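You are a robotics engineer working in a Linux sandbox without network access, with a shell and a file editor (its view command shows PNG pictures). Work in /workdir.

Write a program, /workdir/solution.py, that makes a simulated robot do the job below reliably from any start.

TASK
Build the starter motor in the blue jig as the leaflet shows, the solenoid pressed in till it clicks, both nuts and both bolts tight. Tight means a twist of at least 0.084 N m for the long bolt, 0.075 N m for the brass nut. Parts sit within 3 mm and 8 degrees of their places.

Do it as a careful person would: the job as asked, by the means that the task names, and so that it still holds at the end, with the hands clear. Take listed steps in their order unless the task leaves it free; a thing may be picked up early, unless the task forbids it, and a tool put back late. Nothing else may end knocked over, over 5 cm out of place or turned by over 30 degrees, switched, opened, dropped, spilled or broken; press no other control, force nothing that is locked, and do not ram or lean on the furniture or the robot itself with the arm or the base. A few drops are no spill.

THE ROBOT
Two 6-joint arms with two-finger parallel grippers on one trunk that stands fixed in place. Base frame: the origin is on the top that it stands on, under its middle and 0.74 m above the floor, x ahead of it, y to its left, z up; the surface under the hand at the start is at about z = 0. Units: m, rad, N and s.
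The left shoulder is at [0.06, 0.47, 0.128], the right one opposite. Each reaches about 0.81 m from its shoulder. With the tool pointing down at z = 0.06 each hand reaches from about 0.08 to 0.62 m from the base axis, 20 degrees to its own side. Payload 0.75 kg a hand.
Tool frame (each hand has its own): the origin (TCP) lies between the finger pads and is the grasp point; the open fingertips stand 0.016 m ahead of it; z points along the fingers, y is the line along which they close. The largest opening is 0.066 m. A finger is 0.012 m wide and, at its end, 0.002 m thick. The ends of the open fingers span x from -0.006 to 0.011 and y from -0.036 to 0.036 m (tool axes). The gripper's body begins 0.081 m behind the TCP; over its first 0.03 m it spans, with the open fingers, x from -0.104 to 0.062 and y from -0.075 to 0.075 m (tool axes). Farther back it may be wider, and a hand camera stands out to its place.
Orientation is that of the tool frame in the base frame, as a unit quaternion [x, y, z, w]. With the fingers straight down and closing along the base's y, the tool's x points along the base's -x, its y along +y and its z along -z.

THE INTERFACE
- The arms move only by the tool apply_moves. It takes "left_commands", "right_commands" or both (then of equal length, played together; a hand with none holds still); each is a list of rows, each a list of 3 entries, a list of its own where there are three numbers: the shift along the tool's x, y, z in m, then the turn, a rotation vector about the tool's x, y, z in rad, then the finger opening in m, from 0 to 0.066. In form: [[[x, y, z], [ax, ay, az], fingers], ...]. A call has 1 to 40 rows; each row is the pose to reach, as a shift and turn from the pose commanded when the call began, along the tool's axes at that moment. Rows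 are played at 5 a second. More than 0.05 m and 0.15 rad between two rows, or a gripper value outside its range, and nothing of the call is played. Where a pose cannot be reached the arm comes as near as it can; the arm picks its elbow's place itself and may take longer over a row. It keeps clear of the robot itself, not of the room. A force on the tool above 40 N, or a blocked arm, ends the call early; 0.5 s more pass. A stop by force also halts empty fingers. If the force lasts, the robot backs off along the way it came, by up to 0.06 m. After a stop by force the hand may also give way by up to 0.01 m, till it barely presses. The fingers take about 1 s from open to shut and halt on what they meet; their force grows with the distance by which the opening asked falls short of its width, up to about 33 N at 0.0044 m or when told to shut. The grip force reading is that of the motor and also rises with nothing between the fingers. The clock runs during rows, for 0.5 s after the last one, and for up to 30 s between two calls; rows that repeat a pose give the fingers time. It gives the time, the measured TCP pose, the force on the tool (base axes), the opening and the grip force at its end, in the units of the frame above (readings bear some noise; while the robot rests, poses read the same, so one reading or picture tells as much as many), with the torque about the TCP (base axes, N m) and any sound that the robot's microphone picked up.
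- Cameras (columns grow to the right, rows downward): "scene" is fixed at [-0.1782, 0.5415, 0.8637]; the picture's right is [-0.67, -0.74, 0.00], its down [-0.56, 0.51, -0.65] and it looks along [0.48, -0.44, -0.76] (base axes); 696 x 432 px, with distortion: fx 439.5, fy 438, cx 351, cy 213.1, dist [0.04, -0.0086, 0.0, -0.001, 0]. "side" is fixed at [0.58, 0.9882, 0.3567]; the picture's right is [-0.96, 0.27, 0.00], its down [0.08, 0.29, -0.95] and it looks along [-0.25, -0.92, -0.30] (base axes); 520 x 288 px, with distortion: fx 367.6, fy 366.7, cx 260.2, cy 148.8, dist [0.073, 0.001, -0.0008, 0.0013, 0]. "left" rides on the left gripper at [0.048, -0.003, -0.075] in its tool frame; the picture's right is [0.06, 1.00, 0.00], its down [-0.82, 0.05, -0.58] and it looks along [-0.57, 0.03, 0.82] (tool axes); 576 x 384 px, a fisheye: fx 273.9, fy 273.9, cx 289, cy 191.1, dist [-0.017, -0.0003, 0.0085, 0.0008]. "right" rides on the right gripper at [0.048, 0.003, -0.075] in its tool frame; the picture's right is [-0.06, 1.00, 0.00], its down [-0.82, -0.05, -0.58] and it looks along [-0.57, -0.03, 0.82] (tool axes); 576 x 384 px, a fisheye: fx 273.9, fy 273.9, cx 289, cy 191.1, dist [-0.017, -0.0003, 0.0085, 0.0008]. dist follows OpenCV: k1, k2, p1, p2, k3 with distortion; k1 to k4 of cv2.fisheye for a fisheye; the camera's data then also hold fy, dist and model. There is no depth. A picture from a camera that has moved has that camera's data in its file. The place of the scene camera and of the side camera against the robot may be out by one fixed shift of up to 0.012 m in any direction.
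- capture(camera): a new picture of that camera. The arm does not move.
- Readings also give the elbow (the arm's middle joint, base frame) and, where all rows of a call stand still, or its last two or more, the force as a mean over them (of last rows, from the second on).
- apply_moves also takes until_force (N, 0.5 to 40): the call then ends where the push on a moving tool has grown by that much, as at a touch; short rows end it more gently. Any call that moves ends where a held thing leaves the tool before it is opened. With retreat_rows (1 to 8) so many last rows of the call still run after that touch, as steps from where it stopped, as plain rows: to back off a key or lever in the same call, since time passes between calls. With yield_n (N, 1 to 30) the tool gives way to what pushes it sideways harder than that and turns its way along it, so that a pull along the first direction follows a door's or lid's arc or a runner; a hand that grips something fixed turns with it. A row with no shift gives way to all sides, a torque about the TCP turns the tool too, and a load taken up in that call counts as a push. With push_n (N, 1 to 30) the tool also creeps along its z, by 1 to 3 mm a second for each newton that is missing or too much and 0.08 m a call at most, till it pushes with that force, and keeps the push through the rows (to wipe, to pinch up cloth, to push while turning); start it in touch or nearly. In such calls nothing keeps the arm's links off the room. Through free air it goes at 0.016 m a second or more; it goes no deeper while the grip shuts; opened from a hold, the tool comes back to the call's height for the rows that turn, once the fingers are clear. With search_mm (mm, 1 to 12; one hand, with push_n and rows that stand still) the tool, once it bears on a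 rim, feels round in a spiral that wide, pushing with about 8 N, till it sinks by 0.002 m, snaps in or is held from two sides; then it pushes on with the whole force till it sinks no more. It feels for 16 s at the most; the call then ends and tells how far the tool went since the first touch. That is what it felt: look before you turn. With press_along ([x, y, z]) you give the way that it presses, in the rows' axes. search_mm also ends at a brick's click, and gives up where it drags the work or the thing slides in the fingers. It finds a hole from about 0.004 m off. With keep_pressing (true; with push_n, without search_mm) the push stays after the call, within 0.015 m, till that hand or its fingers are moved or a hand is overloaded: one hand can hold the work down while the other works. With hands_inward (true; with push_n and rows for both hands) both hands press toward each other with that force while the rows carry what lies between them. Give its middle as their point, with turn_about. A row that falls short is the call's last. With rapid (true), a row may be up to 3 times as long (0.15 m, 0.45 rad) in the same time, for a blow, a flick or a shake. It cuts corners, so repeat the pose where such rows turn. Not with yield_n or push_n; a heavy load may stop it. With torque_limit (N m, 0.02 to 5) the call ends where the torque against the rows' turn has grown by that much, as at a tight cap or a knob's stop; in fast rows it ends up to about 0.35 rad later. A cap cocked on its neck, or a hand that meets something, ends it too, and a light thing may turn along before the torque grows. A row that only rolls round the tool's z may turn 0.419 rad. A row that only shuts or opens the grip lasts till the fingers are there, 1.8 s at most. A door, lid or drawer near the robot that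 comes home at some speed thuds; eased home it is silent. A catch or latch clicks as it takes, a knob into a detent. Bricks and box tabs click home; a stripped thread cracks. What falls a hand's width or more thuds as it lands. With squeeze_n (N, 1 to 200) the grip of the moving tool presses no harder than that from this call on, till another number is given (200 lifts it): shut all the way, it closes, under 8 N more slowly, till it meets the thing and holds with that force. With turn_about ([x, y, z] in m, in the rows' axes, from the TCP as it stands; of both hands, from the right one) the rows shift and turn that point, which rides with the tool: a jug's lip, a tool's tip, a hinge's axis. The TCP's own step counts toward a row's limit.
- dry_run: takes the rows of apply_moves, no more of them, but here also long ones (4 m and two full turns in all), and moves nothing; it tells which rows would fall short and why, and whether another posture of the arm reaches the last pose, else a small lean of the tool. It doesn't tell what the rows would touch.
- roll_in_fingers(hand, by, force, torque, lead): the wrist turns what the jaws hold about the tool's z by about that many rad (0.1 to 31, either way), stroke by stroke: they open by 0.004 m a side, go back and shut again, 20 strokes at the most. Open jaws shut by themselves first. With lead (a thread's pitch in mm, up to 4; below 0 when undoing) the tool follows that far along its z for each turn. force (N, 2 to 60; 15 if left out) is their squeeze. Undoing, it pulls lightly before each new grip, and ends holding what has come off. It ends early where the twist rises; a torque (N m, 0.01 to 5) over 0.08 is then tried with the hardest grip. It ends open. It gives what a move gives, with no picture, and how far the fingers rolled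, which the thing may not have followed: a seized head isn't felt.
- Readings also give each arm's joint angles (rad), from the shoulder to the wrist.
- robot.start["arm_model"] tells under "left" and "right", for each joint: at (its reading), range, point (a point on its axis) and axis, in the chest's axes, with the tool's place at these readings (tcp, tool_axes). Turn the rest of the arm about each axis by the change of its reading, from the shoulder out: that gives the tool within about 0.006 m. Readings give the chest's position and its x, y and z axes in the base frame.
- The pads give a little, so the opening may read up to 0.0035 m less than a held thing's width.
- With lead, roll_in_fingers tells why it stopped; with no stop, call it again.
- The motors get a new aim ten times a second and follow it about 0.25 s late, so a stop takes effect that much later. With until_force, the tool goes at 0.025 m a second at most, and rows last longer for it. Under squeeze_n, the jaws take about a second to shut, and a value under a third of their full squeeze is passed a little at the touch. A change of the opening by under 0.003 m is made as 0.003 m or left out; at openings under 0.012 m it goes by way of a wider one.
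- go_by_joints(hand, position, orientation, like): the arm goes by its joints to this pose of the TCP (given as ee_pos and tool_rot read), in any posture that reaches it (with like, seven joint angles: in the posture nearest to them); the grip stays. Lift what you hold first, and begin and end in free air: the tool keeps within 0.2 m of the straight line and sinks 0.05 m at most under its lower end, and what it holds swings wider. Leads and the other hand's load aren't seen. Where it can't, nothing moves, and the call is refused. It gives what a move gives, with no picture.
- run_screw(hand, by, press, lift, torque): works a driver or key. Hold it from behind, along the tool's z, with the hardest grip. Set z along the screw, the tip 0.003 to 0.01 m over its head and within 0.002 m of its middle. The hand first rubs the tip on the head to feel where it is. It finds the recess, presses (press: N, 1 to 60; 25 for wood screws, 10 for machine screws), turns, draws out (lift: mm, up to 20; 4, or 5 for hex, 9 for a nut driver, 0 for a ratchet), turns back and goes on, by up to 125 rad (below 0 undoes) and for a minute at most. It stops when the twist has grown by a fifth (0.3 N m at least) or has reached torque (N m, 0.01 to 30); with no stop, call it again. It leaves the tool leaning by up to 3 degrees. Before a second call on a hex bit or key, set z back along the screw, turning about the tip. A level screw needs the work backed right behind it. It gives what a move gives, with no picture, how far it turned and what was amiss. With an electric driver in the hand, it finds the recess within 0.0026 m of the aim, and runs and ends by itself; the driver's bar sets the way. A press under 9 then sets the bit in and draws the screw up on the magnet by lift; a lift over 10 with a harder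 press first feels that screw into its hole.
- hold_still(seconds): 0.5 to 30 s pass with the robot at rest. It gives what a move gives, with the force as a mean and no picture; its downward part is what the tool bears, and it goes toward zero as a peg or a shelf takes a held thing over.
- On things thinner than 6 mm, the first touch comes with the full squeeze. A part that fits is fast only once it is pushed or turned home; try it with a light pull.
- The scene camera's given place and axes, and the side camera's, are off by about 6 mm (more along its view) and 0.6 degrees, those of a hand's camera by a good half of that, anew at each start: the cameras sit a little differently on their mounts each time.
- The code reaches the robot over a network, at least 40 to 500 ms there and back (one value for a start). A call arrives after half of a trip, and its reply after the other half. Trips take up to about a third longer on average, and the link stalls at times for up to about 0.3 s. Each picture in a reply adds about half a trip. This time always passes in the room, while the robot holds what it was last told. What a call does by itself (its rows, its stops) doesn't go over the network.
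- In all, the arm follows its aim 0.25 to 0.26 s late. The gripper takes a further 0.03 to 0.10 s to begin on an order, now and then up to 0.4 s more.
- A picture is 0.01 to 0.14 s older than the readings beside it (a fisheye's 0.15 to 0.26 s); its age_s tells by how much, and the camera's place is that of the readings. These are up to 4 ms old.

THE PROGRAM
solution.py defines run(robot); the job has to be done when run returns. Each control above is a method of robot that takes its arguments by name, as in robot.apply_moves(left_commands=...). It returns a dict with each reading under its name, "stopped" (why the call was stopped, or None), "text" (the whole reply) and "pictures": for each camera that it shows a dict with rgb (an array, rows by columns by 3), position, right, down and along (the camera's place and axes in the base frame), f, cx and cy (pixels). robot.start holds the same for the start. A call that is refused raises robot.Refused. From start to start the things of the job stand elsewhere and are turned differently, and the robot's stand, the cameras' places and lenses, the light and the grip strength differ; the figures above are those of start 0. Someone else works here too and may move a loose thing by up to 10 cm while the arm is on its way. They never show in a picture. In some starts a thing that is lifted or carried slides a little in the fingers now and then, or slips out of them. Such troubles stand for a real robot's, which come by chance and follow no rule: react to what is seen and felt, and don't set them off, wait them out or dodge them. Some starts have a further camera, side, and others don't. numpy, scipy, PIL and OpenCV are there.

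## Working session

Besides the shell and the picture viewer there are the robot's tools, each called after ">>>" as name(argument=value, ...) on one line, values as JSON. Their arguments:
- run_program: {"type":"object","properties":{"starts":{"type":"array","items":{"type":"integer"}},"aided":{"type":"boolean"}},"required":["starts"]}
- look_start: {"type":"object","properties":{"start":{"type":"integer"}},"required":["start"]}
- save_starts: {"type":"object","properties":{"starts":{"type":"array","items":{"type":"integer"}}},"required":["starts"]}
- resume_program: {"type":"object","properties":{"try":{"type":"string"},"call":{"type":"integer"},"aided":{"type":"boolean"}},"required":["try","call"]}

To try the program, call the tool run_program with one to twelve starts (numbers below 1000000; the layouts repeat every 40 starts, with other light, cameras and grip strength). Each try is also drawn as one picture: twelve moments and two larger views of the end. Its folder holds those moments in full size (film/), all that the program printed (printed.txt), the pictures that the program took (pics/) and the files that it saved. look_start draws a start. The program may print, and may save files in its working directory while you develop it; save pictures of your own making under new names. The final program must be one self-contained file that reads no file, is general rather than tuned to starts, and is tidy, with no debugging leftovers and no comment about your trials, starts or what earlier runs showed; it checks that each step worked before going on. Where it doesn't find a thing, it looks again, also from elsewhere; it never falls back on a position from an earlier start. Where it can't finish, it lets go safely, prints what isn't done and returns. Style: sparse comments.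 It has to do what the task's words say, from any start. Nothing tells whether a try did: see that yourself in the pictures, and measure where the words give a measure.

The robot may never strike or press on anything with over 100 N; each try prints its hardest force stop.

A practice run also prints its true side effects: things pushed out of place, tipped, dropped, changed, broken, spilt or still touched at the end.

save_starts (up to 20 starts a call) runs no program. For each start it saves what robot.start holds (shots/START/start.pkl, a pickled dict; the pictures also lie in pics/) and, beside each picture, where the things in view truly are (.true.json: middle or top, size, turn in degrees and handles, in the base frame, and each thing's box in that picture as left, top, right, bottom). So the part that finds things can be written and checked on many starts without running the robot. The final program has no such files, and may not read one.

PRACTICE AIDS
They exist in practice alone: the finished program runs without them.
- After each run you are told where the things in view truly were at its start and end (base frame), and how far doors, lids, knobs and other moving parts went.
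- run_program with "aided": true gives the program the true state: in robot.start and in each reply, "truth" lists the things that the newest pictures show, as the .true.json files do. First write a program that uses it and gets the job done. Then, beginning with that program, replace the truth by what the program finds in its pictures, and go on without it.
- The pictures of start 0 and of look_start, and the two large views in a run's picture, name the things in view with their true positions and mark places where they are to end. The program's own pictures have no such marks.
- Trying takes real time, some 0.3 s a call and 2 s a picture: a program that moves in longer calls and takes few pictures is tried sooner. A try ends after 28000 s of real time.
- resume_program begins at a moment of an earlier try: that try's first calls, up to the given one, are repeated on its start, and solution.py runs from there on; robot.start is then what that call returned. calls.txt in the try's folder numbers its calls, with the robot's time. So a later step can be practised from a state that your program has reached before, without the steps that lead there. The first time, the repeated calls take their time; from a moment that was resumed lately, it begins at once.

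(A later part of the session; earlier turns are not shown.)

```bash
cd /workdir; cat src/i_skills.py
```

```text
# ---------------------------------------------------------------- handling parts

class Fitter:
    def __init__(self, room):
        self.room = room

    def study(self, views, subjects=None, socket=None):
        """Fits the hands, the motor's play on the jig, the subjects' guesses and the part that is to be entered."""
        room, subjects, jig = self.room, subjects or {}, self.room.named('jig')[0]
        built = [t for t in room.things if t.seated and t not in subjects]
        motor = Guess(np.eye(4), (0.0005, 0.0005, 0.0001), (0.001, 0.001, 0.005), jig.middle)
        own = {t: Guess(t.T, (0.0004, 0.0004, 0.0002), (0.004, 0.004, 0.05)) for t in built if t is socket and t.name != 'nose'}
        chains = {t: [motor, own.get(t, t.T)] for t in built if not t.covered} | subjects
        sights = sights_of(room, views, [jig, *chains], chains)
        for view in views:
            hunt([s for s in sights if s.view is view and s.thing not in subjects], view.tool)
        guesses = [*own.values(), *(chain[-1] for chain in subjects.values())]
        for guess in [*own.values(), *(link for chain in subjects.values() for link in chain * len(chain))]:
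            hunt(sights, guess)
        fit(sights, [motor, *guesses, *(view.tool for view in views)], (2.5, 2, 1.5, 1, 0.7))
        for t in built:
            t.T = motor.T @ (own[t].T if t in own else t.T)
        log('  study', *[f'{v.arm.name[0]}{tw(v.tool.prior @ inv(v.tool.prior) @ twist(v.tool.moved()))[:3]} {agreement([s for s in sights if s.thing not in subjects], None, v):.2f}' for v in views], 'motor', (apply(motor.T, jig.middle) - jig.middle)[:2] / MM, *[tw(twist(g.moved()))[[0, 1, 5]] for g in own.values()])
        for view in views:
            if view.q is view.arm.q:
                view.arm.correct(view.tool.T)
        return sights

    def watch(self, arm, target, postures, way, anew=False):
        """Brings the other hand's camera to where it sees the target, looking along this way or against it."""
        room, watcher = self.room, arm.other
        q, frames = viewpoints(watcher, target, [0.15, 0.18, 0.21, 0.26], [15, 30, 45, 60], 0.15)
        balls = np.concatenate([room.balls(arm, posture) for posture in postures])
        score = (3 if anew else 1.5) * np.abs(frames[:, :3, 2] @ unit(way * [1, 1, 0])) - np.abs(frames[:, 2, 2] + 0.5)
        score += np.minimum(slack(q) / 0.2, 1) - 8 * np.linalg.norm(frames[:, :3, 3] - target, axis=1)
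        score += 0.4 * (not anew) * (np.abs(q - watcher.q).max(1) < 0.25) - 0.1 * np.abs(q - watcher.q).max(1)
        for aside in (-0.004, 0, 0.004):
            eyes, hidden = frames[:, :3, 3], np.zeros(len(q), bool)
            spots = target + aside * unit(np.cross(frames[:, :3, 2], EZ)) + 0.008 * unit(eyes - target)
            for thing in room.things:
                if thing.seated and not thing.covered:
                    hidden |= thing.shape.hides(apply(inv(thing.T), spots), apply(inv(thing.T), eyes))
            score -= (1 if aside else 3) * hidden
        if watcher.opening < OPEN:
            watcher.set_fingers(OPEN)
        if not room.visit(watcher, q[np.argsort(-score)], balls):
            room.make_way(arm, postures)

    def locate(self, arm, thing, doubt):
        """Fits a loose thing in the hand's camera; tells how far it is from where it was thought to be."""
        view, twirl = View(arm), 0.3 if thing.name in THREADS else 0.04 + 15 * doubt
        guess = Guess(thing.T, (doubt, doubt, 0.001), (0.02, 0.02, twirl), thing.shape.middle)
        sights = sights_of(self.room, [view], [thing], {thing: [guess]})
        hunt(sights, guess)
        fit(sights, [guess, view.tool], (3, 2, 1.5, 1, 0.7))
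        log('locate', thing.name, (apply(guess.T, thing.shape.middle) - thing.middle) / MM, tw(guess.T @ inv(thing.T))[3:], 'tool', tw(inv(arm.tool) @ view.tool.T), agreement(sights))
        if agreement(sights) < 0.33:
            thing.lost = True
            raise Trouble(f"the {thing.name} isn't where it was")
        spun = guess.moved()[5] * (thing.name in THREADS)
        thing.T = guess.T @ rz(wrap(spun, np.pi / 3) - spun)
        arm.correct(view.tool.T)
        return untwist(inv(guess.prior) @ thing.T)

    def take(self, arm, thing, grasp, width, height, spare):
        room, grasp = self.room, inv(thing.T) @ shift(z=height) @ thing.T @ grasp
        arm.forget()
        before = arm.solve(thing.T @ grasp @ shift(z=-BACK))
        room.make_way(arm, [before, arm.solve(thing.T @ grasp)])
        arm.set_fingers(width + spare)
        room.travel(arm, before)
        turned = norm(self.locate(arm, thing, 0.005)[3:]) > 0.2
        if turned and not has_room(room, arm, thing.T @ grasp, width, [(0, spare, 0)]):
            raise Trouble(f'the {thing.name} is turned otherwise than it seemed')
        arm.go(thing.T @ grasp @ shift(z=-0.028), 0.08, 0.0015)
        self.locate(arm, thing, 0.0015)
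        rise = shift(z=room.lift(thing))
        if slack(arm.solve(np.array([np.eye(4), rise]) @ thing.T @ grasp)).min() < -0.04:
            raise Trouble(f"the {thing.name} can't be reached that way")
        for height in (0, 0.0015, 0.003):
            goal = shift(z=height) @ thing.T @ grasp
            arm.go(goal, 0.04, 0.001)
            miss = (inv(goal) @ arm.tool)[:3, 3]
            log('at grasp', tw(inv(thing.T @ grasp) @ arm.tool), arm.force)
            if norm(miss) > 0.004 or miss[2] < -0.003:
                break
            for opening in (width + 0.003, width - 0.001):
                if 0.012 < opening < arm.opening - 0.003:
                    arm.set_fingers(opening)
            arm.set_fingers(0)
            log('gap', arm.gap / MM, width / MM, arm.squeeze, tw(inv(thing.T @ grasp) @ arm.tool))
            if arm.gap < width + 0.004:
                break
            arm.set_fingers(width + spare)
        if arm.opening or abs(arm.gap - width) > 0.004 or arm.gap < 0.0008:
            arm.set_fingers(width + spare)
            self.back_off(arm)
            thing.examined = False
            raise Trouble(f'the fingers missed the {thing.name}')
        grasp = grasp @ twist(untwist(inv(thing.T @ grasp) @ arm.tool) * [1, 0, 1, 0, 1, 0])
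        if thing.name in THREADS and arm.gap < THREADS[thing.name].flats + 0.0006:
            grasp = rz(-wrap(heading(grasp[:3, 1]) - np.pi / 2, np.pi / 3)) @ grasp
        arm.hold(thing, inv(grasp), width, PARTS[thing.name].weight)
        arm.go(rise @ arm.tool, 0.06)
        self.look_held(arm)

    def fit_grip(self, arm, view, grip, place, angle):
        """Fits the held part in one view, within these spreads; gives its agreement there and the grip."""
        guess = Guess(grip, place, angle, apply(inv(grip), (PAD, 0, 0.01)))
        sights = sights_of(self.room, [view], [arm.held], {arm.held: [view.tool if view.arm is arm else arm.tool, guess]})
        for _ in range(1 + (np.max(place) > 0.003)):
            hunt(sights, guess)
        fit(sights, [guess], (2.5, 2, 1.5, 1, 0.7))
        return agreement(sights), guess.T

    def follow_slide(self, own, *others):
        """Takes up a new grip where the views plainly show that the part has slid; gives the best fit near the grip."""
        arm, swing = own.arm, 0.015 + 0.012 * own.arm.load
        near, grip = self.fit_grip(arm, own, arm.grip, (0.0015, 0.0006, 0.0015), (0.01, swing, 0.03))
        far, slid = self.fit_grip(arm, own, arm.grip, (0.006, 0.0006, 0.006), (0.01, min(4 * swing, 0.25), 0.12))
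        gain = far - near
        for view in others * (gain > 0.06):
            gain += self.fit_grip(arm, view, slid, 0.002, 0.015)[0] - self.fit_grip(arm, view, grip, 0.002, 0.015)[0]
        log('held', arm.held.name, tw(inv(arm.grip) @ grip), near, far, gain, tw(inv(arm.grip) @ slid) if far > near + 0.03 else '')
        if gain > (0.2 if arm.held.shape.rough else 0.12):
            arm.grip = grip = slid
        return grip

    def look_held(self, arm):
        arm.grip = self.follow_slide(View(arm))

    def look_across(self, arm):
        """A view of the held part's foot from the other hand, at right angles to its last one."""
        watcher = arm.other
        self.watch(arm, arm.foot, [arm.q], np.cross((watcher.tool @ watcher.mount)[:3, 2], EZ), True)
        return View(watcher)

    def look_over(self, arm, seat, around=False):
        """Fits the held part against the work, from two sides or, if asked or if those don't do, from three."""
        views, thing = [View(arm), View(arm.other)], arm.held
        self.follow_slide(*views)
        while True:
            if around:
                views.append(self.look_across(arm))
            grip = Guess(arm.grip, 0.001, 0.03, apply(inv(arm.grip), (PAD, 0, 0.01)))
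            sights = self.study(views, {thing: [views[0].tool, grip]}, seat.socket)
            log('over', thing.name, tw(inv(arm.grip) @ grip.T), *[agreement(sights, thing, v) for v in views], dev_true(self.room, thing, arm.tool @ grip.T))
            if thing.shape.rough:
                # The depth of a small part is poorly seen from its own hand.
                was, now = (apply(T, thing.shape.middle) for T in (arm.grip, grip.T))
                ray = unit(now - arm.mount[:3, 3])
                step = (now - was) @ ray
                grip.T = pose(ray * (np.clip(step / 2, -0.0008, 0.0008) - step)) @ grip.T
            arm.grip = grip.T
            if around or np.linalg.eigvalsh(views[0].tool.spread[:3, :3])[-1] < 0.0015 ** 2:
                return
            around = True

    def look_through(self, arm, seat, around):
        """Fits a bolt that hangs through the cover: the head by its edges, the foot by the thread's shine."""
        views, bolt, middle = [View(arm), View(arm.other)], arm.held, shape_of('head').middle
        if around:
            views.append(self.look_across(arm))
        grip = Guess(np.eye(4), (0.0003, 0.0003, 0.001), 0.008, middle)
        grip.T = grip.prior = shift(y=-apply(arm.grip, middle)[1]) @ arm.grip
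        bolt.shape = shape_of('head')
        sights = self.study(views, {bolt: [views[0].tool, grip]}, seat.socket)
        slid = Guess(grip.T, (0.004, 0.0003, 0.004), 0.003, middle)
        afresh = sights_of(self.room, views, [bolt], {bolt: [views[0].tool, slid]})
        hunt(afresh, slid)
        fit(afresh, [slid], (2, 1.5, 1, 0.7))
        log('  head', agreement(sights, bolt), agreement(afresh), tw(inv(grip.T) @ slid.T)[:3])
        bolt.shape, arm.grip = shape_of('bolt'), slid.T if agreement(afresh) > agreement(sights, bolt) + 0.08 else grip.T
        for _ in range(2):
            ear = apply(inv(arm.part), seat.ear)[:2]
            log('  ear', ear / MM)
            arm.grip = arm.grip @ shift(*ear * (1 - 0.0017 / max(norm(ear), 0.0017)))
            rows = np.array([thread_offset(view, arm.part, seat.on.T[:3, 3]) for view in views[1:]])
            x, y = np.linalg.solve(rows[:, :2].T @ rows[:, :2] + 0.03 * np.eye(2), rows[:, 2] @ rows[:, :2])
            arm.grip = arm.grip @ pose(middle) @ turn(np.array([y, -x, 0]) / 0.12) @ pose(-middle)
        log('over', bolt.name, tw(inv(grip.prior) @ arm.grip), *[agreement(sights, bolt, v) for v in views], dev_true(self.room, bolt, arm.part), 'head', apply(arm.grip, middle) / MM)

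    def lower(self, arm, path, height):
        """Lowers the held part along a path in light steps, pressing at its end; tells how far above the height it stays."""
        floor, stride = path(height)[2, 3], 0.009
        while True:
            left = arm.foot[2] - floor
            goal = max(0, left - left / np.ceil(max(left, 0.001) / stride))
            arm.go(path(height + goal) @ inv(arm.grip), 0.04, free=False)
            log('  lower', goal / MM, (arm.part - path(height + goal))[:3, 3] / MM, arm.force, arm.gap / MM)
            caught, stride = arm.foot[2] - floor > goal + 0.0035, 0.012
            if caught or goal < 1e-4:
                break
        if height == 0 and goal < 1e-4:
            arm.go(path(-0.005) @ inv(arm.grip), 0.04, free=False)
            log('  pressed', (arm.part - path(0))[:3, 3] / MM, arm.force, arm.gap / MM)
        return arm.foot[2] - floor

    def line_up(self, arm, seat, height, around=False):
        through = seat.name == 'bolt' and height < 0.08
        for _ in range(3):
            (self.look_through if through else self.look_over)(arm, seat, around or seat.name == 'bolt')
            miss, around = untwist(inv(seat.at(height)) @ arm.part), False
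            log('  gate', miss[:3] / MM, miss[3:] / DEG)
            arm.hover(seat.at(height))
            if max(norm(miss[:2]) / 0.0025, norm(miss[3:5]) / 0.03) < (0.6 if through and height < 0.02 else 1):
                break

    def feed(self, arm, seat, height, slop):
        """Lowers the part to this height; where it catches, lifts it a little and tries the likeliest other spot."""
        def path(z):
            return pose(aside[:3]) @ seat.at(z) @ turn(aside[3:])

        rng, aside, probing = self.room.rng, np.zeros(6), seat.name == 'bolt' and not height
        spots = rng.normal(0, 0.0008, (300, 2))
        near = np.exp(-np.linalg.norm(spots[:, None] - spots, axis=-1) ** 2 / 0.0006 ** 2)
        chance, caught = np.ones(len(spots)), np.inf
        for attempt in range(12):
            above = self.lower(arm, path, height - 0.0007 * probing)
            if probing:
                self.look_through(arm, seat, False)
                above = arm.foot[2] - seat.at(0)[2, 3]
                log('  gauge', above / MM)
            if above < slop:
                return
            seat.catches += 1
            if probing and attempt == 5:
                return
            if above < caught - 0.003:
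                chance[:], caught = 1, above
            log('  caught', above / MM, aside[:2] / MM)
            chance *= 1 - 0.7 * np.exp(-np.linalg.norm(spots - aside[:2], axis=1) ** 2 / 0.0007 ** 2)
            clear = height + above + 0.004
            arm.go(path(clear + 0.001) @ inv(arm.grip), 0.03, free=False)
            if attempt % 3 == 0 or seat.name == 'bolt':
                self.line_up(arm, seat, clear, around=attempt > 0)
            if attempt:
                aside = np.r_[spots[(near @ chance).argmax()], 0, rng.normal(0, 0.005, 3) * (not probing)]
                arm.hover(path(clear))
        raise Trouble(f"the {arm.held.name} doesn't go in")

    def insert(self, arm, seat, height, spare):
        postures = [arm.solve(seat.at(z) @ inv(arm.grip)) for z in (height, seat.gates[0])]
        across, watched, planned = arm.frames(postures[0])[-1][:3, 1], seat.gates[0], arm.grip
        watcher, spot = arm.other, seat.at(watched - 0.004)[:3, 3]
        self.watch(arm, spot, [arm.q, *postures], across)
        post = watcher.q
        self.room.travel(arm, arm.solve(seat.at(watched + HOVER) @ inv(arm.grip)))
        if np.abs(watcher.q - post).max() > 0.1:
            self.watch(arm, spot, [arm.q, *postures], across)
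        self.line_up(arm, seat, watched + HOVER / 2)
        for gate, below in zip(seat.gates, [*seat.gates[1:], height]):
            arm.hover(seat.at(gate), 0.002)
            if gate < watched - 0.05:
                self.watch(arm, seat.at(gate - 0.004)[:3, 3], postures, across)
            self.line_up(arm, seat, gate)
            slid = norm(untwist(arm.grip @ inv(planned)) * [1, 1, 1, 0.04, 0.04, 0.04]) > 0.005
            if slid and not has_room(self.room, arm, seat.at(0) @ inv(arm.grip), arm.width, [(height, spare, 0)]):
                raise Trouble(f'the {seat.name} has slid too far in the fingers')
            self.feed(arm, seat, below, 0.0035 if below > height else seat.slop)
        log('down', tw(inv(seat.at(0)) @ arm.part))
        self.let_go(arm, spare)

    def withdraw(self, arm):
        """Lifts the held part out of whatever it is in."""
        arm.held.T = arm.part
        if (rise := self.room.lift(arm.held)) > LIFT or self.room.clearance(arm, arm.q, arm.gap)[0] < 0.015:
            with contextlib.suppress(Trouble):
                arm.go(shift(z=rise) @ arm.tool, 0.05)

    def set_down(self, arm, plan):
        room, thing = self.room, arm.held
        for _ in range(3):
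            goal, (height, spare) = plan.goal_on_bench(arm)
            above = arm.solve(shift(z=LIFT) @ goal @ inv(arm.grip))
            room.make_way(arm, [above, arm.solve(goal @ inv(arm.grip))])
            room.travel(arm, above)
            self.look_held(arm)
            if np.isfinite(reachable(arm, goal @ inv(arm.grip), 0.01)):
                break
        arm.go(shift(z=0.012) @ goal @ inv(arm.grip), 0.05, 0.002)
        self.lower(arm, lambda z: shift(z=z) @ goal, height)
        self.let_go(arm, spare)
        thing.T = shift(*(thing.T - goal)[:2, 3]) @ goal
        thing.examined = False
        self.locate(arm, thing, 0.003)

    def let_go(self, arm, spare):
        arm.load = 0.0
        arm.go(arm.tool, 0.03, free=False)
        arm.release()
        arm.set_fingers(arm.width + spare)
        self.back_off(arm)

    def back_off(self, arm, far=BACK):
        """Takes the open fingers away, straight back if the arm reaches there."""
        for up, back in ((0, far), (0.025, 0.7 * far), (0.05, 0.01), (0, far / 2), (0.025, 0)):
            with contextlib.suppress(Trouble):
                return arm.go(shift(z=up) @ arm.tool @ shift(z=-back), 0.08)

    def inspect(self, thing, seat):
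        """Tells whether a part sits in its seat; where it seems not to, both cameras look again from elsewhere."""
        return self.judge(thing, seat) or self.look_into(thing, seat)

    def judge(self, thing, seat):
        """Fits the part in its seat, and proud of it or askew; tells whether it sits in its seat."""
        views, fits = [View(arm) for arm in self.room.arms], []
        guess = Guess(seat.at(0), (0.001, 0.001, 0.0012), (0.015, 0.015, 0.04), thing.shape.middle)
        sights = self.study(views, {thing: [guess]})
        seen, thing.T = agreement(sights, thing), guess.T
        for height, lean in [(0.003, 0.05)] + [(0.006, 0.15), (0.015, 0.15), (0.03, 0.15)] * (seen < 0.45):
            higher = Thing(thing.name, seat.at(height))
            thing.lost, sights = True, settle(self.room, views, higher, 0.003, 0.2, lean)
            fits.append((credit(sights), higher.T))
        better, T = max(fits, key=lambda entry: entry[0])
        if better > max(seen + 0.12, 0.4):
            seen, thing.T = better, T
        miss = untwist(inv(seat.at(0)) @ thing.T)
        log('inspect', thing.name, tw(twist(miss)), seen, better)
        askew = norm(miss[3:5]) > 0.09 or PARTS[thing.name].keyed and abs(miss[5]) > 0.1
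        aside = min(norm(apply(twist(miss), z * EZ)[:2]) for z in (0, thing.shape.high[2]))
        thing.lost, thing.examined = seen < 0.27, True
        level = -0.004 < miss[2] < (0.002 if thing.name == 'bolt' else 0.003)
        centred = aside < (0.0015 if thing.shape.rough and seen < 0.45 else 0.003) - min(miss[2], 0)
        thing.seated = level and centred and not askew and not thing.lost
        if thing.seated:
            thing.T = seat.at(0) @ twist(np.r_[np.clip(miss[:3] / 2, -0.001, 0.001), 0, 0, miss[5]])
        return thing.seated

    def look_into(self, thing, seat):
        """Looks from two sides whether a part is in its seat."""
        target = seat.at(0.01)[:3, 3] + thing.shape.middle[2] * EZ
        for arm in self.room.arms:
            view_of(self.room, arm, target, (0.2, 0.25), (45, 60), unit((0, -arm.side, -1.2)))
        last = thing.T
        if not self.judge(thing, seat) and thing.lost:
            thing.T = last
        return thing.seated

    @contextlib.contextmanager
    def touching(self, arm, spot, turns, costs):
        """Rests the shut fingertips on the spot, in the best of these orientations, and takes them away afterwards."""
        ends = apply(turns, [(PAD - PAD_HALF, 0, TIP), (PAD + PAD_HALF, 0, TIP)])
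        share = 0.5 + 0.5 * np.tanh((ends[:, 0, 2:] - ends[:, 1, 2:]) / 0.001)
        tools = turns.copy()
        tools[:, :3, 3] = spot - ends[:, 0] - share * (ends[:, 1] - ends[:, 0])
        arm.forget()
        score = rate(self.room, arm, tools, np.zeros(len(tools)), 0.02, [(0.004, 0, 0)])[0] - costs
        if not np.isfinite(score.max()):
            raise Trouble(f"the {arm.name} hand can't get to where it has to press")
        tool = tools[score.argmax()]
        self.room.make_way(arm, arm.solve(np.array([tool, tool @ shift(z=-BACK)])))
        arm.set_fingers(0.03)
        self.room.travel(arm, arm.solve(tool @ shift(z=-BACK)))
        self.study([View(arm)])
        arm.go(tool @ shift(z=-0.04), 0.06, 0.0015)
        self.study([View(arm)])
        arm.set_fingers(0)
        try:
            arm.go(shift(z=0.003) @ tool, 0.04, 0.0012)
            log('poise', score.max(), tw(inv(tool) @ arm.tool))
            if norm((arm.tool - tool)[:2, 3]) > 0.003:
                raise Trouble(f'the {arm.name} fingers met something on their way')
            arm.go(shift(z=-0.003) @ tool, 0.03, free=False)
            yield arm.q
        finally:
            arm.press(arm.q, 0)
            arm.go(shift(z=0.015) @ tool @ shift(z=-0.04), 0.06, 0.006)

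    def click_in(self, solenoid, nose):
        """One hand holds the nose down by its flange, so that it can't tip while the other presses."""
        (left, right), level = self.room.arms, pose(axes=nose.T[:3, :3])
        slants = [(a, t, r) for a in range(-30, 31, 15) for t in (35, 45, 55) for r in (90, 270)]
        turns = np.array([level @ rz(a * DEG) @ ry(-t * DEG) @ rz(r * DEG) @ DOWN for a, t, r in slants])
        with self.touching(left, apply(nose.T, (-0.0425, 0, 0.0192)), turns, 0) as holding:
            left.press(holding, 12)
            log('  hold', left.force, tw(inv(left.frames(holding)[-1]) @ left.tool))
            slants = [(a, t, r) for t in (0, 10, 20, 30) for a in range(0, 360 if t else 1, 30) for r in range(0, 360, 90)]
            turns = np.array([level @ turn(t * DEG * np.r_[polar(1, a), 0]) @ rz(r * DEG) @ DOWN for a, t, r in slants])
            with self.touching(right, apply(solenoid.T, (-0.003, 0, 0.0758)), turns, np.array(slants)[:, 1] / 50) as pushing:
                for force in (14, 20, 24, 28, 32, 36):
                    if not self.room.latched:
                        left.press(holding, 12)
                        right.press(pushing, force)
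                        log('  push', force, right.force, left.force, (right.tool - right.frames(pushing)[-1]) @ (0, 0, TIP, 1) / MM, (left.tool - left.frames(holding)[-1]) @ (0, 0, TIP, 1) / MM, self.room.sounds)
```

```bash
cd /workdir; cat src/k_survey.py; cat dev/off.py; ls runs/069_start1012 | head; cat dev/x8.py
```

```text
# ---------------------------------------------------------------- finding the parts

WAYS_OF_LOOKING = (-EZ, unit((-0.3, 0.6, -1)))


def view_of(room, arm, target, distances=(0.3, 0.34), rises=(55, 65, 77, 89), way=-EZ):
    """Brings the hand's camera to the target, looking along this way if it can; gives a list of one view or none."""
    q, frames = viewpoints(arm, target, distances, rises, 0.15)
    cost = 0.5 * np.abs((q - arm.q) * [1, 1, 1, 1, 1, 0.5]).max(1) - np.minimum(slack(q) / 0.2, 1)
    q = q[np.argsort(cost + 8 * np.linalg.norm(frames[:, :3, 3] - target, axis=1) - 3 * frames[:, :3, 2] @ way)]
    if len(q):
        room.make_way(arm, q[:1])
    if arm.opening < OPEN:
        room.rise(arm)
        arm.set_fingers(OPEN)
    if not room.visit(arm, q):
        return []
    arm.forget()
    return [View(arm)]


def look_round(room, arm, way=-EZ):
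    """Views of the arm's half of the bench."""
    targets = [(0.1, 0.2), (0.18, 0.08), (0.3, 0.12), (0.43, 0.07), (0.46, 0.2), (0.58, 0.27), (0.58, 0.44), (0.45, 0.54),
               (0.42, 0.37), (0.3, 0.54), (0.28, 0.4), (0.27, 0.26), (0.19, 0.38), (0.14, 0.3)]
    views = [view for x, y in targets for view in view_of(room, arm, np.array([x, y * arm.side, 0]), way=way)]
    room.park(arm)
    return views


def nearest_view(room, target, **wishes):
    """A view from the hand on the target's side or, failing that, from the other one."""
    for arm in sorted(room.arms, key=lambda arm: -arm.side * target[1]):
        if not arm.held and (views := view_of(room, arm, target, **wishes)):
            return views
    return []


def find_leaflet(room, jig):
    """Fits the leaflet, which stands behind the jig and before the wall."""
    behind = jig.T @ rz(np.pi / 2)
    room.wall = np.r_[behind[:3, 0], behind[:3, 0] @ behind[:3, 3] + 0.405]
    picture = room.scene()
    leaflet = Guess(behind @ shift(0.22, -0.02), (0.012, 0.04, 0.002), (0.003, 0.003, 0.03))
    sights = [Sight(picture, [picture.given], shape_of('leaflet'), [leaflet])]
    hunt(sights, leaflet, 10000)
    fit(sights, [leaflet])
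    log('leaflet', tw(inv(behind) @ leaflet.T), sights[0].match())
    return Thing('leaflet', leaflet.T)


def wake(room):
    """Calibrates both arms at the jig; gives the views taken for that."""
    views = []
    for arm in room.arms:
        arm.find_aim()
        calibrate_mount(arm)
    for arm in room.arms:
        room.park(arm)
    jig = find_jig(room)
    room.things += [jig, find_leaflet(room, jig)]
    for arm in room.arms:
        calibrate_arm(room, arm, jig, views)
        room.park(arm)
    return views


def survey(room, names):
    """Finds these things, looking over the bench again from another side while any is missing."""
    views = wake(room)
    room.things += [Thing(name, shift(0.5), lost=True) for name in names]
    for way in WAYS_OF_LOOKING:
        for arm in room.arms:
            views += look_round(room, arm, way * (1, arm.side, 1))
        recognise(room, views)
        room.learn(views)
        if not any(t.lost for t in room.things):
            break
    for thing in room.things:
        if thing.name in TURNED and not thing.lost:
            find_turn(room, views, thing)
    room.floor = 0.0


def search(room, thing, way, shunned):
    """Looks for a lost thing round its last place, then farther off, then all over the bench, but not at shunned spots."""
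    views, last = [], np.clip(thing.middle, (0.12, -0.55, 0), (0.6, 0.55, 0))
    for arm in room.arms:
        room.rise(arm)
    for radius, count in [(0.07, 3), (0.16, 6)] * (not shunned) + [(None, 0)]:
        for angle in range(count):
            views += nearest_view(room, last + (*polar(radius, 360 * angle / count), 0), way=way)
        for arm in room.arms * (not count):
            views += look_round(room, arm, way * (1, arm.side, 1))
        with contextlib.suppress(Trouble):
            recognise(room, views, shunned, wary=bool(count or shunned))
        if not thing.lost:
            return


def examine(room, thing):
    """Looks at a part from close by, from two sides, unless it plainly stands as it was found."""
    plain = lean_of(thing.T) < 0.1 and not PARTS[thing.name].keyed and thing.name not in TURNED
    if thing.examined or plain:
        return
    views, notched = [], thing.name == 'cover' and lean_of(thing.T) < 0.3 and thing.T[2, 3] < 0.015
    axis = heading(thing.T[:3, 0] if notched else thing.T[:3, 2] if lean_of(thing.T) > 0.5 else -thing.middle)
    for angle in (0, 180) if notched else (-50, 50):
        way = -unit((*polar(1, axis / DEG + angle), 1 if notched else 1.3))
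        views += nearest_view(room, thing.middle, distances=(0.19, 0.23), rises=(45, 55, 70), way=way)
    if views:
        before = thing.T
        adjust(room, views)
        if thing.name in TURNED:
            find_turn(room, views, thing)
        if notched:
            log('notch', openness(views, thing.T), openness(views, thing.T @ rz(np.pi)))
            thing.T = max((thing.T, thing.T @ rz(np.pi)), key=lambda T: openness(views, T))
        seen = agreement(settle(room, views, thing, 0.001, 0.03))
        log('examine', thing.name, len(views), tw(inv(before) @ thing.T), seen, lean_of(thing.T) / DEG)
        if seen < 0.3:
            thing.T, thing.lost = before, True
            raise Trouble(f"the {thing.name} isn't where it was")
    thing.examined = True
import sys,os,glob
sys.path.insert(0,'/workdir/dev')
exec(open('/workdir/dev/lib.py').read())
os.chdir('/workdir/tmp')
exec(open('/workdir/dev/hook.py').read())
log=lambda *a: print(*[f'{x:.2f}' if isinstance(x,float) else x for x in a])
def load(run,call): return restore(glob.glob(f'/workdir/runs/{run}*/state_{call}.pkl')[0],None)
calls.txt
film
film.png
follow.pkl
log.txt
met.txt
ov
pics
printed.txt
solution.py

RESUME=None; PRE=''; STOP=0; MAXTROUBLE=99; MAXTIME=3600; SKIP=True
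import resource
class Halt(Exception): pass
def dev_trouble(job):
    Dev.troubles=getattr(Dev,'troubles',0)+1
    if Dev.troubles>MAXTROUBLE or Dev.simt>MAXTIME: raise Halt()
def quiet(f):
    def g(*a,**k):
        was,Dev.pics=Dev.pics,False
        try: return f(*a,**k)
        finally: Dev.pics=was
    return g
survey,recognise,find_turn=quiet(survey),quiet(recognise),quiet(find_turn)
def work(job):
    if not job.room.things: survey(job.room,['rack','pad','stand',*(seat.name for seat in seats())])
    skipped=[]
    while len(job.todo)>STOP:
        action,seat=job.todo[0]; checkpoint(job,f'{action} {seat.name} rss {resource.getrusage(0).ru_maxrss//1000}')
        try: getattr(job,action)(seat)
        except Halt: raise
        except Exception as t:
            print('FAILED',action,seat.name,'at',Dev.calls,t); log('FAILED',action,seat.name,t)
            if not isinstance(t,Trouble): traceback.print_exc(file=sys.stdout)
            if not SKIP or seat.name in ('nose','carrier','solenoid','cover') and action=='place' or Dev.simt>MAXTIME: raise Trouble('dev')
            arm=job.room.holder
            if arm: job.fitter.withdraw(arm); job.fitter.set_down(arm,Plan(job.room,arm.held,seat))
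            job.todo=[job.todo[0]]+[x for x in job.todo[1:] if x[1] is not seat or action!='place']
        job.todo.pop(0); job.mend()
        log('TRUTH',[(t['name'],t['centre'],t['yaw'],t['tilt']) for t in Dev.truth if NAMES[t['name']] in (seat.name,seat.socket.name)])
    checkpoint(job,'end')
def run(robot):
    robot=Proxy(robot)
    try:
        job=restore(RESUME,robot) if RESUME else Job(robot)
        room=job.room; exec(PRE)
        try: work(job); print('built',round(Dev.simt))
        except (Trouble,Halt) as t: print('stopped',t,round(Dev.simt),len(job.todo))
        if not STOP: job.clear_away()
    except Exception: traceback.print_exc(file=sys.stdout)
```

```bash
cd /workdir; cat src/f_room.py; ls runs/069_start1012/*.pkl | head -50; ls runs/069_start1044/*.pkl | tail; ls runs/069_start1042/*.pkl; ls runs/069_start1063/*.pkl
```

```text
# ---------------------------------------------------------------- the room and routes through it

POSTS = np.array([(0, 0, 0.03, 0.065), *[(-0.17 * z, 0, z, 0.045) for z in np.arange(0.09, 0.7, 0.05)],
                  *[(0.06, y, z, r) for y in (-0.47, 0.47) for z, r in ((-0.13, 0.175), (0.05, 0.085), (0.11, 0.08))]])
HAND_BALLS = np.array([(0, 0, -0.01, 0.04), (0, 0.03, -0.05, 0.04), (0, -0.03, -0.05, 0.04), (0, 0.05, -0.095, 0.04),
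                       (0, -0.05, -0.095, 0.04), (0.04, 0, -0.085, 0.035), (-0.065, 0, -0.125, 0.06),
                       (0, 0, -0.14, 0.05), (0, 0, -0.2, 0.055)])
UPPER_ARM = np.array([(0, 0, 0.19), (0, 0, 0.25), (0, 0, 0.3)])
LOWER_ARM = np.array([(0, 0, z) for z in np.linspace(0, 0.3, 7)])
LINK_RADIUS = 0.06
PAD, PAD_HALF, TIP = 0.0014, 0.007, 0.0178


class Thing:
    def __init__(self, name, T, lost=False):
        self.name, self.shape, self.T, self.lost = name, shape_of(name), T, lost
        self.seated = self.covered = self.examined = False
        self.tries, self.misses = 0, []

    @property
    def middle(self):
        return apply(self.T, self.shape.middle)


def thinned(points, size):
    return points[np.unique(np.floor(points / size), axis=0, return_index=True)[1]]


@functools.cache
def finger_points():
    shape = shape_of('fingerp')
    points = np.r_[shape.points, shape.skin]
    tip = points[:, 2] > -0.008
    pad = list(itertools.product(np.linspace(PAD - PAD_HALF, PAD + PAD_HALF, 5), (0, 0.003), TIP - np.arange(3) * 0.0035))
    return np.r_[pad, thinned(points[tip], 0.0035), thinned(points[~tip], 0.009)]


def hand_points(gap):
    """Points on the hand in the tool's axes, each with the room that it needs."""
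    finger, palm = finger_points() + gap / 2 * EY, shape_of('palm').skin
    return np.r_[finger, finger * [1, -1, 1], palm], np.r_[np.zeros(2 * len(finger)), np.full(len(palm), 0.006)]


def link_points(frames):
    return np.concatenate([apply(frames[1], UPPER_ARM), apply(frames[2], LOWER_ARM)], -2)


class Room:
    """Both arms and all that is known to stand around them."""

    def __init__(self, robot):
        self.robot, self.things, self.sounds = robot, [], []
        self.arms = [Arm(robot, name, self.sounds) for name in ('left', 'right')]
        self.arms[1].other, self.arms[0].other = self.arms
        self.floor, self.wall = 0.155, np.array([1, 0, 0, 0.68])
        self.posts, self.errors, self.rng = POSTS, np.zeros(42), np.random.default_rng(0)

    @property
    def latched(self):
        """Whether a catch was heard to take, and not to pop out since."""
        return bool(self.sounds) and self.sounds[-1] != 'pop'

    @property
    def holder(self):
        return next((arm for arm in self.arms if arm.held), None)

    def named(self, name):
        return [t for t in self.things if t.name == name]

    def scene(self):
        return Picture(self.robot.capture(camera='scene')['pictures']['scene'])

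    def learn(self, views):
        """Fits the joints' zeros, both ends of each arm and the trunk's place to the true tool poses of these views."""
        prior = np.repeat([0.012, 0.035, 0.003, 0.003, 0.003, 0.004] * 2, 3)
        prior = np.r_[prior, 0.02, 0.02, 0.001, 0.001, 0.001, 0.05] ** -2
        for arm in self.arms:
            arm.forget()
        for _ in range(3):
            H, b = np.diag(prior), -prior * self.errors
            for view in views:
                arm, A = view.arm, np.zeros((6, 42))
                frames, first = arm.frames(view.q), 18 * self.arms.index(arm)
                back = inv(frames[-1])
                A[:, first:first + 18] = np.c_[jacobian(frames), adjoint(back @ arm.base), np.eye(6)]
                A[:, 36:], miss = adjoint(back), untwist(back @ view.tool.T)
                weight = np.linalg.inv(view.tool.spread + np.diag([0.0007] * 3 + [0.003] * 3) ** 2)
                weight /= max(1, miss @ weight @ miss / 30) ** 0.5
                H, b = H + A.T @ weight @ A, b + A.T @ weight @ miss
            self.errors += np.linalg.solve(H, b)
            trunk = twist(self.errors[36:])
            for arm, x in zip(self.arms, self.errors[:36].reshape(2, 18)):
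                arm.base = arm.fitted = trunk @ arm.shoulder @ twist(x[6:12])
                arm.zero, arm.tip = x[:6].copy(), twist(x[12:])
        self.posts = np.c_[apply(trunk, POSTS[:, :3]), POSTS[:, 3]]

    def balls(self, arm, q):
        """The arm at q, with what it holds, as rows of x, y, z and radius."""
        frames = arm.frames(q)
        joints = link_points(frames)
        balls = [np.c_[joints, np.full(len(joints), LINK_RADIUS)],
                 np.c_[apply(frames[-1], HAND_BALLS[:, :3]), HAND_BALLS[:, 3]]]
        if arm.held:
            balls.append([[*apply(frames[-1] @ arm.grip, arm.held.shape.middle), arm.held.shape.radius]])
        return np.concatenate(balls)

    def clearance(self, arm, q, gap, most=0.02, skip=(), balls=None, load=True):
        """The free room around the arm in each of the postures q, up to most."""
        frames = arm.frames(np.atleast_2d(q))
        points, radii = hand_points(gap)
        if arm.held and load:
            skin = apply(arm.grip, thinned(arm.held.shape.skin, 0.008))
            points, radii = np.r_[points, skin], np.r_[radii, np.zeros(len(skin))]
        points = np.concatenate([apply(frames[-1], points), link_points(frames)], 1).astype('f4')
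        radii = np.r_[radii, np.full(points.shape[1] - len(radii), LINK_RADIUS)].astype('f4')
        free = np.minimum(np.minimum(points[..., 2] - self.floor, self.wall[3] - points @ self.wall[:3]) - radii, most).min(1)
        other = arm.other
        balls = np.r_[self.posts, self.balls(other, other.q) if balls is None else balls]
        coarse = np.concatenate([apply(frames[-1], HAND_BALLS[:, :3]), link_points(frames)], 1)
        sizes = np.r_[HAND_BALLS[:, 3], np.full(coarse.shape[1] - len(HAND_BALLS), LINK_RADIUS)]
        near = np.linalg.norm(coarse[:, :, None] - balls[:, :3], axis=-1) - sizes[:, None] - balls[:, 3]
        for ball in np.flatnonzero(near.min((0, 1)) < most + 0.1):
            k = np.flatnonzero(near[..., ball].min(1) < most + 0.1)
            away = np.linalg.norm(points[k] - balls[ball, :3].astype('f4'), axis=-1) - radii - balls[ball, 3]
            free[k] = np.minimum(free[k], away.min(1))
        low, high = points.min(1) - LINK_RADIUS - most, points.max(1) + LINK_RADIUS + most
        for thing in self.things:
            shape, middle = thing.shape, thing.middle
            k = np.flatnonzero(((middle + shape.radius > low) & (middle - shape.radius < high)).all(1) & (free > -0.004))
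            if thing is arm.held or thing in skip or thing.covered or thing.lost or not len(k):
                continue
            local = apply(inv(thing.T).astype('f4'), points[k])
            rough = np.maximum(shape.low.astype('f4') - local, local - shape.high.astype('f4')).max(-1) - radii
            i, j = np.nonzero(rough < free[k, None])
            if len(i):
                np.minimum.at(free, k[i], shape.distance(local[i, j], most + radii[j].max()) - radii[j])
        return free

    def lift(self, thing):
        """How far a thing has to rise to come out of whatever it stands in."""
        near = [t for t in self.things if t is not thing and not t.lost and norm(t.middle - thing.middle) < 0.2]
        skin = apply(thing.T, thinned(thing.shape.skin, 0.004))
        for rise in np.arange(0.02, 0.14, 0.005):
            if all(t.shape.distance(apply(inv(t.T), skin + rise * EZ), 0.005).min() > 0.004 for t in near):
                break
        return rise + 0.01

    def route(self, arm, goal, level, margin=0.02):
        """A joint path to the goal that keeps clear of everything; if level, the tool keeps its slant."""
        gap, ends = max(arm.gap, arm.opening) if not arm.held else arm.gap, np.array([arm.q, goal])
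        tight = self.clearance(arm, ends, gap, margin)
        tools = arm.frames(ends)[-1]

        def levelled(q):
            if not level:
                return q
            T = arm.frames(q)[-1]
            up = T[:, :3, :3] @ tools[1, 2, :3]
            righting = Rotation.from_rotvec(unit(np.cross(up, EZ)) * np.arccos(np.clip(up[:, 2:], -1, 1)))
            T[:, :3, :3] = righting.as_matrix() @ T[:, :3, :3]
            return np.clip(arm.solve(T), JOINT_LOW + 0.02, JOINT_HIGH - 0.02)

        def passes(q):
            T = arm.frames(q)[-1]
            away = np.linalg.norm(T[:, None, :3, 3] - tools[:, :3, 3], axis=-1)
            need = np.minimum((np.minimum(0.7 * tight, tight - 0.002) + 0.2 * away).min(1), margin - 1e-4)
            return (self.clearance(arm, q, gap, margin) >= need) & ((T[:, 2, :3] @ tools[1, 2, :3] > 0.99) | (not level))

        def leg(a, b):
            """The postures from a to b, or None if that way isn't free."""
            q = levelled(np.linspace(a, b, int(np.abs((b - a) * [1, 1, 1, 0.5, 0.5, 0.3]).max() / 0.03) + 2))
            smooth = np.abs(np.diff(np.r_[[a], q, [b]], axis=0)).max() < 0.4
            return q if smooth and (len(q) < 8 or passes(q[2::4]).all()) and passes(q).all() else None

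        nodes, known = ends, {(0, 1): leg(*ends)}
        if known[0, 1] is not None:
            return np.r_[known[0, 1], [goal]]
        for spread in (0.3, 0.6, 1.0, 1.0):
            share = np.clip(self.rng.uniform(-0.3, 1.3, (60, 1)), 0, 1)
            fresh = ends[0] + share * (ends[1] - ends[0]) + self.rng.normal(0, spread, (60, 6)) * [0.3, 0.3, 0.4, 0.3, 0.4, 0.3]
            fresh[:, 1] -= spread * self.rng.uniform(0, 0.7, 60)
            exits = [arm.solve(shift(z=up) @ T @ shift(z=-back)) for T in tools
                     for up, back in ((0, 0.06 * spread), (0.1 * spread, 0.1 * spread), (0.15 * spread, 0))]
            fresh = levelled(np.clip(np.r_[fresh, exits], JOINT_LOW + 0.05, JOINT_HIGH - 0.05))
            nodes = np.r_[nodes, fresh[passes(fresh)]]
            cost = np.linalg.norm((nodes[:, None] - nodes) * [1, 1, 1, 0.5, 0.5, 0.3], axis=-1) ** 1.1 + 0.05
            for _ in range(60):
                for (i, j), way in known.items():
                    cost[i, j] = cost[j, i] = 0 if way is None else cost[i, j]
                before = dijkstra(cost, indices=0, return_predecessors=True)[1]
                if before[1] < 0:
                    break
                path = [1]
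                while path[0]:
                    path.insert(0, before[path[0]])
                for pair in zip(path, path[1:]):
                    if pair not in known:
                        known[pair] = leg(*nodes[list(pair)])
                    if known[pair] is None:
                        break
                else:
                    return np.concatenate([known[pair] for pair in zip(path, path[1:])] + [[goal]])
        if level:
            return self.route(arm, goal, False, margin)
        raise Trouble(f'no free way for the {arm.name} arm')

    def travel(self, arm, goal, first=True):
        """Takes the arm to a posture, once more and slowly if it is stopped; if it comes first, the other one makes way."""
        other, speed = arm.other, 0.22 / (1 + arm.load / 8)
        for stops, pace in enumerate((speed, speed / 3, speed / 3, None)):
            if np.abs(goal - arm.q).max() < (0.08 if stops else 0.01):
                return
            if arm.adrift and self.clearance(arm, arm.q, arm.gap, 0.01)[0] > 0.008:
                with contextlib.suppress(Trouble):
                    arm.find_aim()
            if not pace or stops == 2 and not self.draw_in(arm):
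                raise Trouble(f'the {arm.name} arm was stopped on its way')
            level = bool(arm.held) and arm.tool[2, :3] @ arm.frames(goal)[-1][2, :3] > 0.985
            try:
                path = self.route(arm, goal, level)
            except Trouble:
                if not first or other.pressing:
                    raise
                self.park(other, False)
                path = self.route(arm, goal, level)
            free = ndimage.minimum_filter1d(self.clearance(arm, path, arm.gap), 7)
            paces, pieces = pace * np.clip(free / 0.02, 0.3, 1), 2 if arm.held and len(path) > 12 else 1
            if all(map(arm.follow, np.array_split(path, pieces), np.array_split(paces, pieces))):
                return

    def draw_in(self, arm):
        """Helps a shoulder that is too weak for its reach: the wrist bends in first. Tells whether the arm then rose."""
        strain = moment(arm.q, arm.load)
        for elbow in (0.1, 0.25, 0.45) if strain > 9 else ():
            bent = np.clip(arm.q + (0, 0, -elbow, 0, 0.9, 0), JOINT_LOW + 0.03, JOINT_HIGH - 0.03)
            path = np.r_[np.linspace(arm.q, bent, 12)[1:], np.linspace(bent, bent - (0, 0.35, 0, 0, 0, 0), 8)[1:]]
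            if self.clearance(arm, path, arm.gap, 0.005).min() > 0.003:
                arm.ease = min(arm.ease, strain - 2)
                log('draw in', strain, elbow)
                return arm.follow(path, 0.07)
        return False

    def visit(self, arm, postures, balls=None):
        """Brings the open hand to the first of these postures that has room; tells whether it could."""
        batches = np.array_split(postures, len(postures) // 25 + 1)
        free = (q[self.clearance(arm, q, OPEN, 0.03, balls=balls) > 0.025] for q in batches if len(q))
        for q in itertools.islice((q[0] for q in free if len(q)), 4):
            with contextlib.suppress(Trouble):
                self.travel(arm, q, balls is None)
                return True
        return False

    def rise(self, arm):
        """Lifts a low hand straight up or back, where it has room for that."""
        for T in (shift(z=0.1) @ arm.tool, shift(z=0.05) @ arm.tool @ shift(z=-0.05), arm.tool @ shift(z=-0.06)):
            with contextlib.suppress(Trouble):
                if arm.tool[2, 3] > 0.18 or self.clearance(arm, arm.line(T)[1:], arm.gap, 0.005).min() > 0.002 and arm.go(T):
                    return

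    def park(self, arm, first=True):
        self.travel(arm, np.array([-0.2 * arm.side, -0.45, 1.9, 0, 1.3, 0]), first)

    def make_way(self, arm, postures):
        """Parks the other arm if it stands near any of these postures."""
        other = arm.other
        theirs, mine = self.balls(other, other.q), np.concatenate([self.balls(arm, q) for q in postures])
        apart = np.linalg.norm(mine[:, None, :3] - theirs[:, :3], axis=-1) - mine[:, 3:] - theirs[:, 3]
        if apart.min() < 0.03 and not other.pressing:
            self.park(other, False)
runs/069_start1012/follow.pkl
runs/069_start1012/state_1046.pkl
runs/069_start1012/state_1140.pkl
runs/069_start1012/state_134.pkl
runs/069_start1012/state_1659.pkl
runs/069_start1012/state_179.pkl
runs/069_start1012/state_1820.pkl
runs/069_start1012/state_1885.pkl
runs/069_start1012/state_1914.pkl
runs/069_start1012/state_210.pkl
runs/069_start1012/state_257.pkl
runs/069_start1012/state_289.pkl
runs/069_start1012/state_325.pkl
runs/069_start1012/state_418.pkl
runs/069_start1012/state_455.pkl
runs/069_start1012/state_493.pkl
runs/069_start1012/state_567.pkl
runs/069_start1012/state_609.pkl
runs/069_start1012/state_661.pkl
runs/069_start1012/state_722.pkl
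runs/069_start1012/state_792.pkl
runs/069_start1012/state_849.pkl
runs/069_start1012/state_923.pkl
runs/069_start1012/state_96.pkl
runs/069_start1012/state_971.pkl
runs/069_start1044/state_1629.pkl
runs/069_start1044/state_1682.pkl
runs/069_start1044/state_178.pkl
runs/069_start1044/state_219.pkl
runs/069_start1044/state_270.pkl
runs/069_start1044/state_307.pkl
runs/069_start1044/state_347.pkl
runs/069_start1044/state_945.pkl
runs/069_start1044/state_96.pkl
runs/069_start1044/state_979.pkl
runs/069_start1042/follow.pkl
runs/069_start1042/state_1089.pkl
runs/069_start1042/state_1156.pkl
runs/069_start1042/state_1214.pkl
runs/069_start1042/state_132.pkl
runs/069_start1042/state_1331.pkl
runs/069_start1042/state_1443.pkl
runs/069_start1042/state_1503.pkl
runs/069_start1042/state_1575.pkl
runs/069_start1042/state_1608.pkl
runs/069_start1042/state_178.pkl
runs/069_start1042/state_208.pkl
runs/069_start1042/state_262.pkl
runs/069_start1042/state_302.pkl
runs/069_start1042/state_350.pkl
runs/069_start1042/state_384.pkl
runs/069_start1042/state_416.pkl
runs/069_start1042/state_449.pkl
runs/069_start1042/state_654.pkl
runs/069_start1042/state_714.pkl
runs/069_start1042/state_769.pkl
runs/069_start1042/state_805.pkl
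runs/069_start1042/state_865.pkl
runs/069_start1042/state_902.pkl
runs/069_start1042/state_96.pkl
runs/069_start1042/state_977.pkl
runs/069_start1063/follow.pkl
runs/069_start1063/state_1000.pkl
runs/069_start1063/state_1067.pkl
runs/069_start1063/state_1164.pkl
runs/069_start1063/state_1248.pkl
runs/069_start1063/state_136.pkl
runs/069_start1063/state_1579.pkl
runs/069_start1063/state_1637.pkl
runs/069_start1063/state_1704.pkl
runs/069_start1063/state_1720.pkl
runs/069_start1063/state_181.pkl
runs/069_start1063/state_222.pkl
runs/069_start1063/state_282.pkl
runs/069_start1063/state_325.pkl
runs/069_start1063/state_396.pkl
runs/069_start1063/state_430.pkl
runs/069_start1063/state_461.pkl
runs/069_start1063/state_498.pkl
runs/069_start1063/state_601.pkl
runs/069_start1063/state_636.pkl
runs/069_start1063/state_717.pkl
runs/069_start1063/state_743.pkl
runs/069_start1063/state_797.pkl
runs/069_start1063/state_833.pkl
runs/069_start1063/state_95.pkl
runs/069_start1063/state_967.pkl
```

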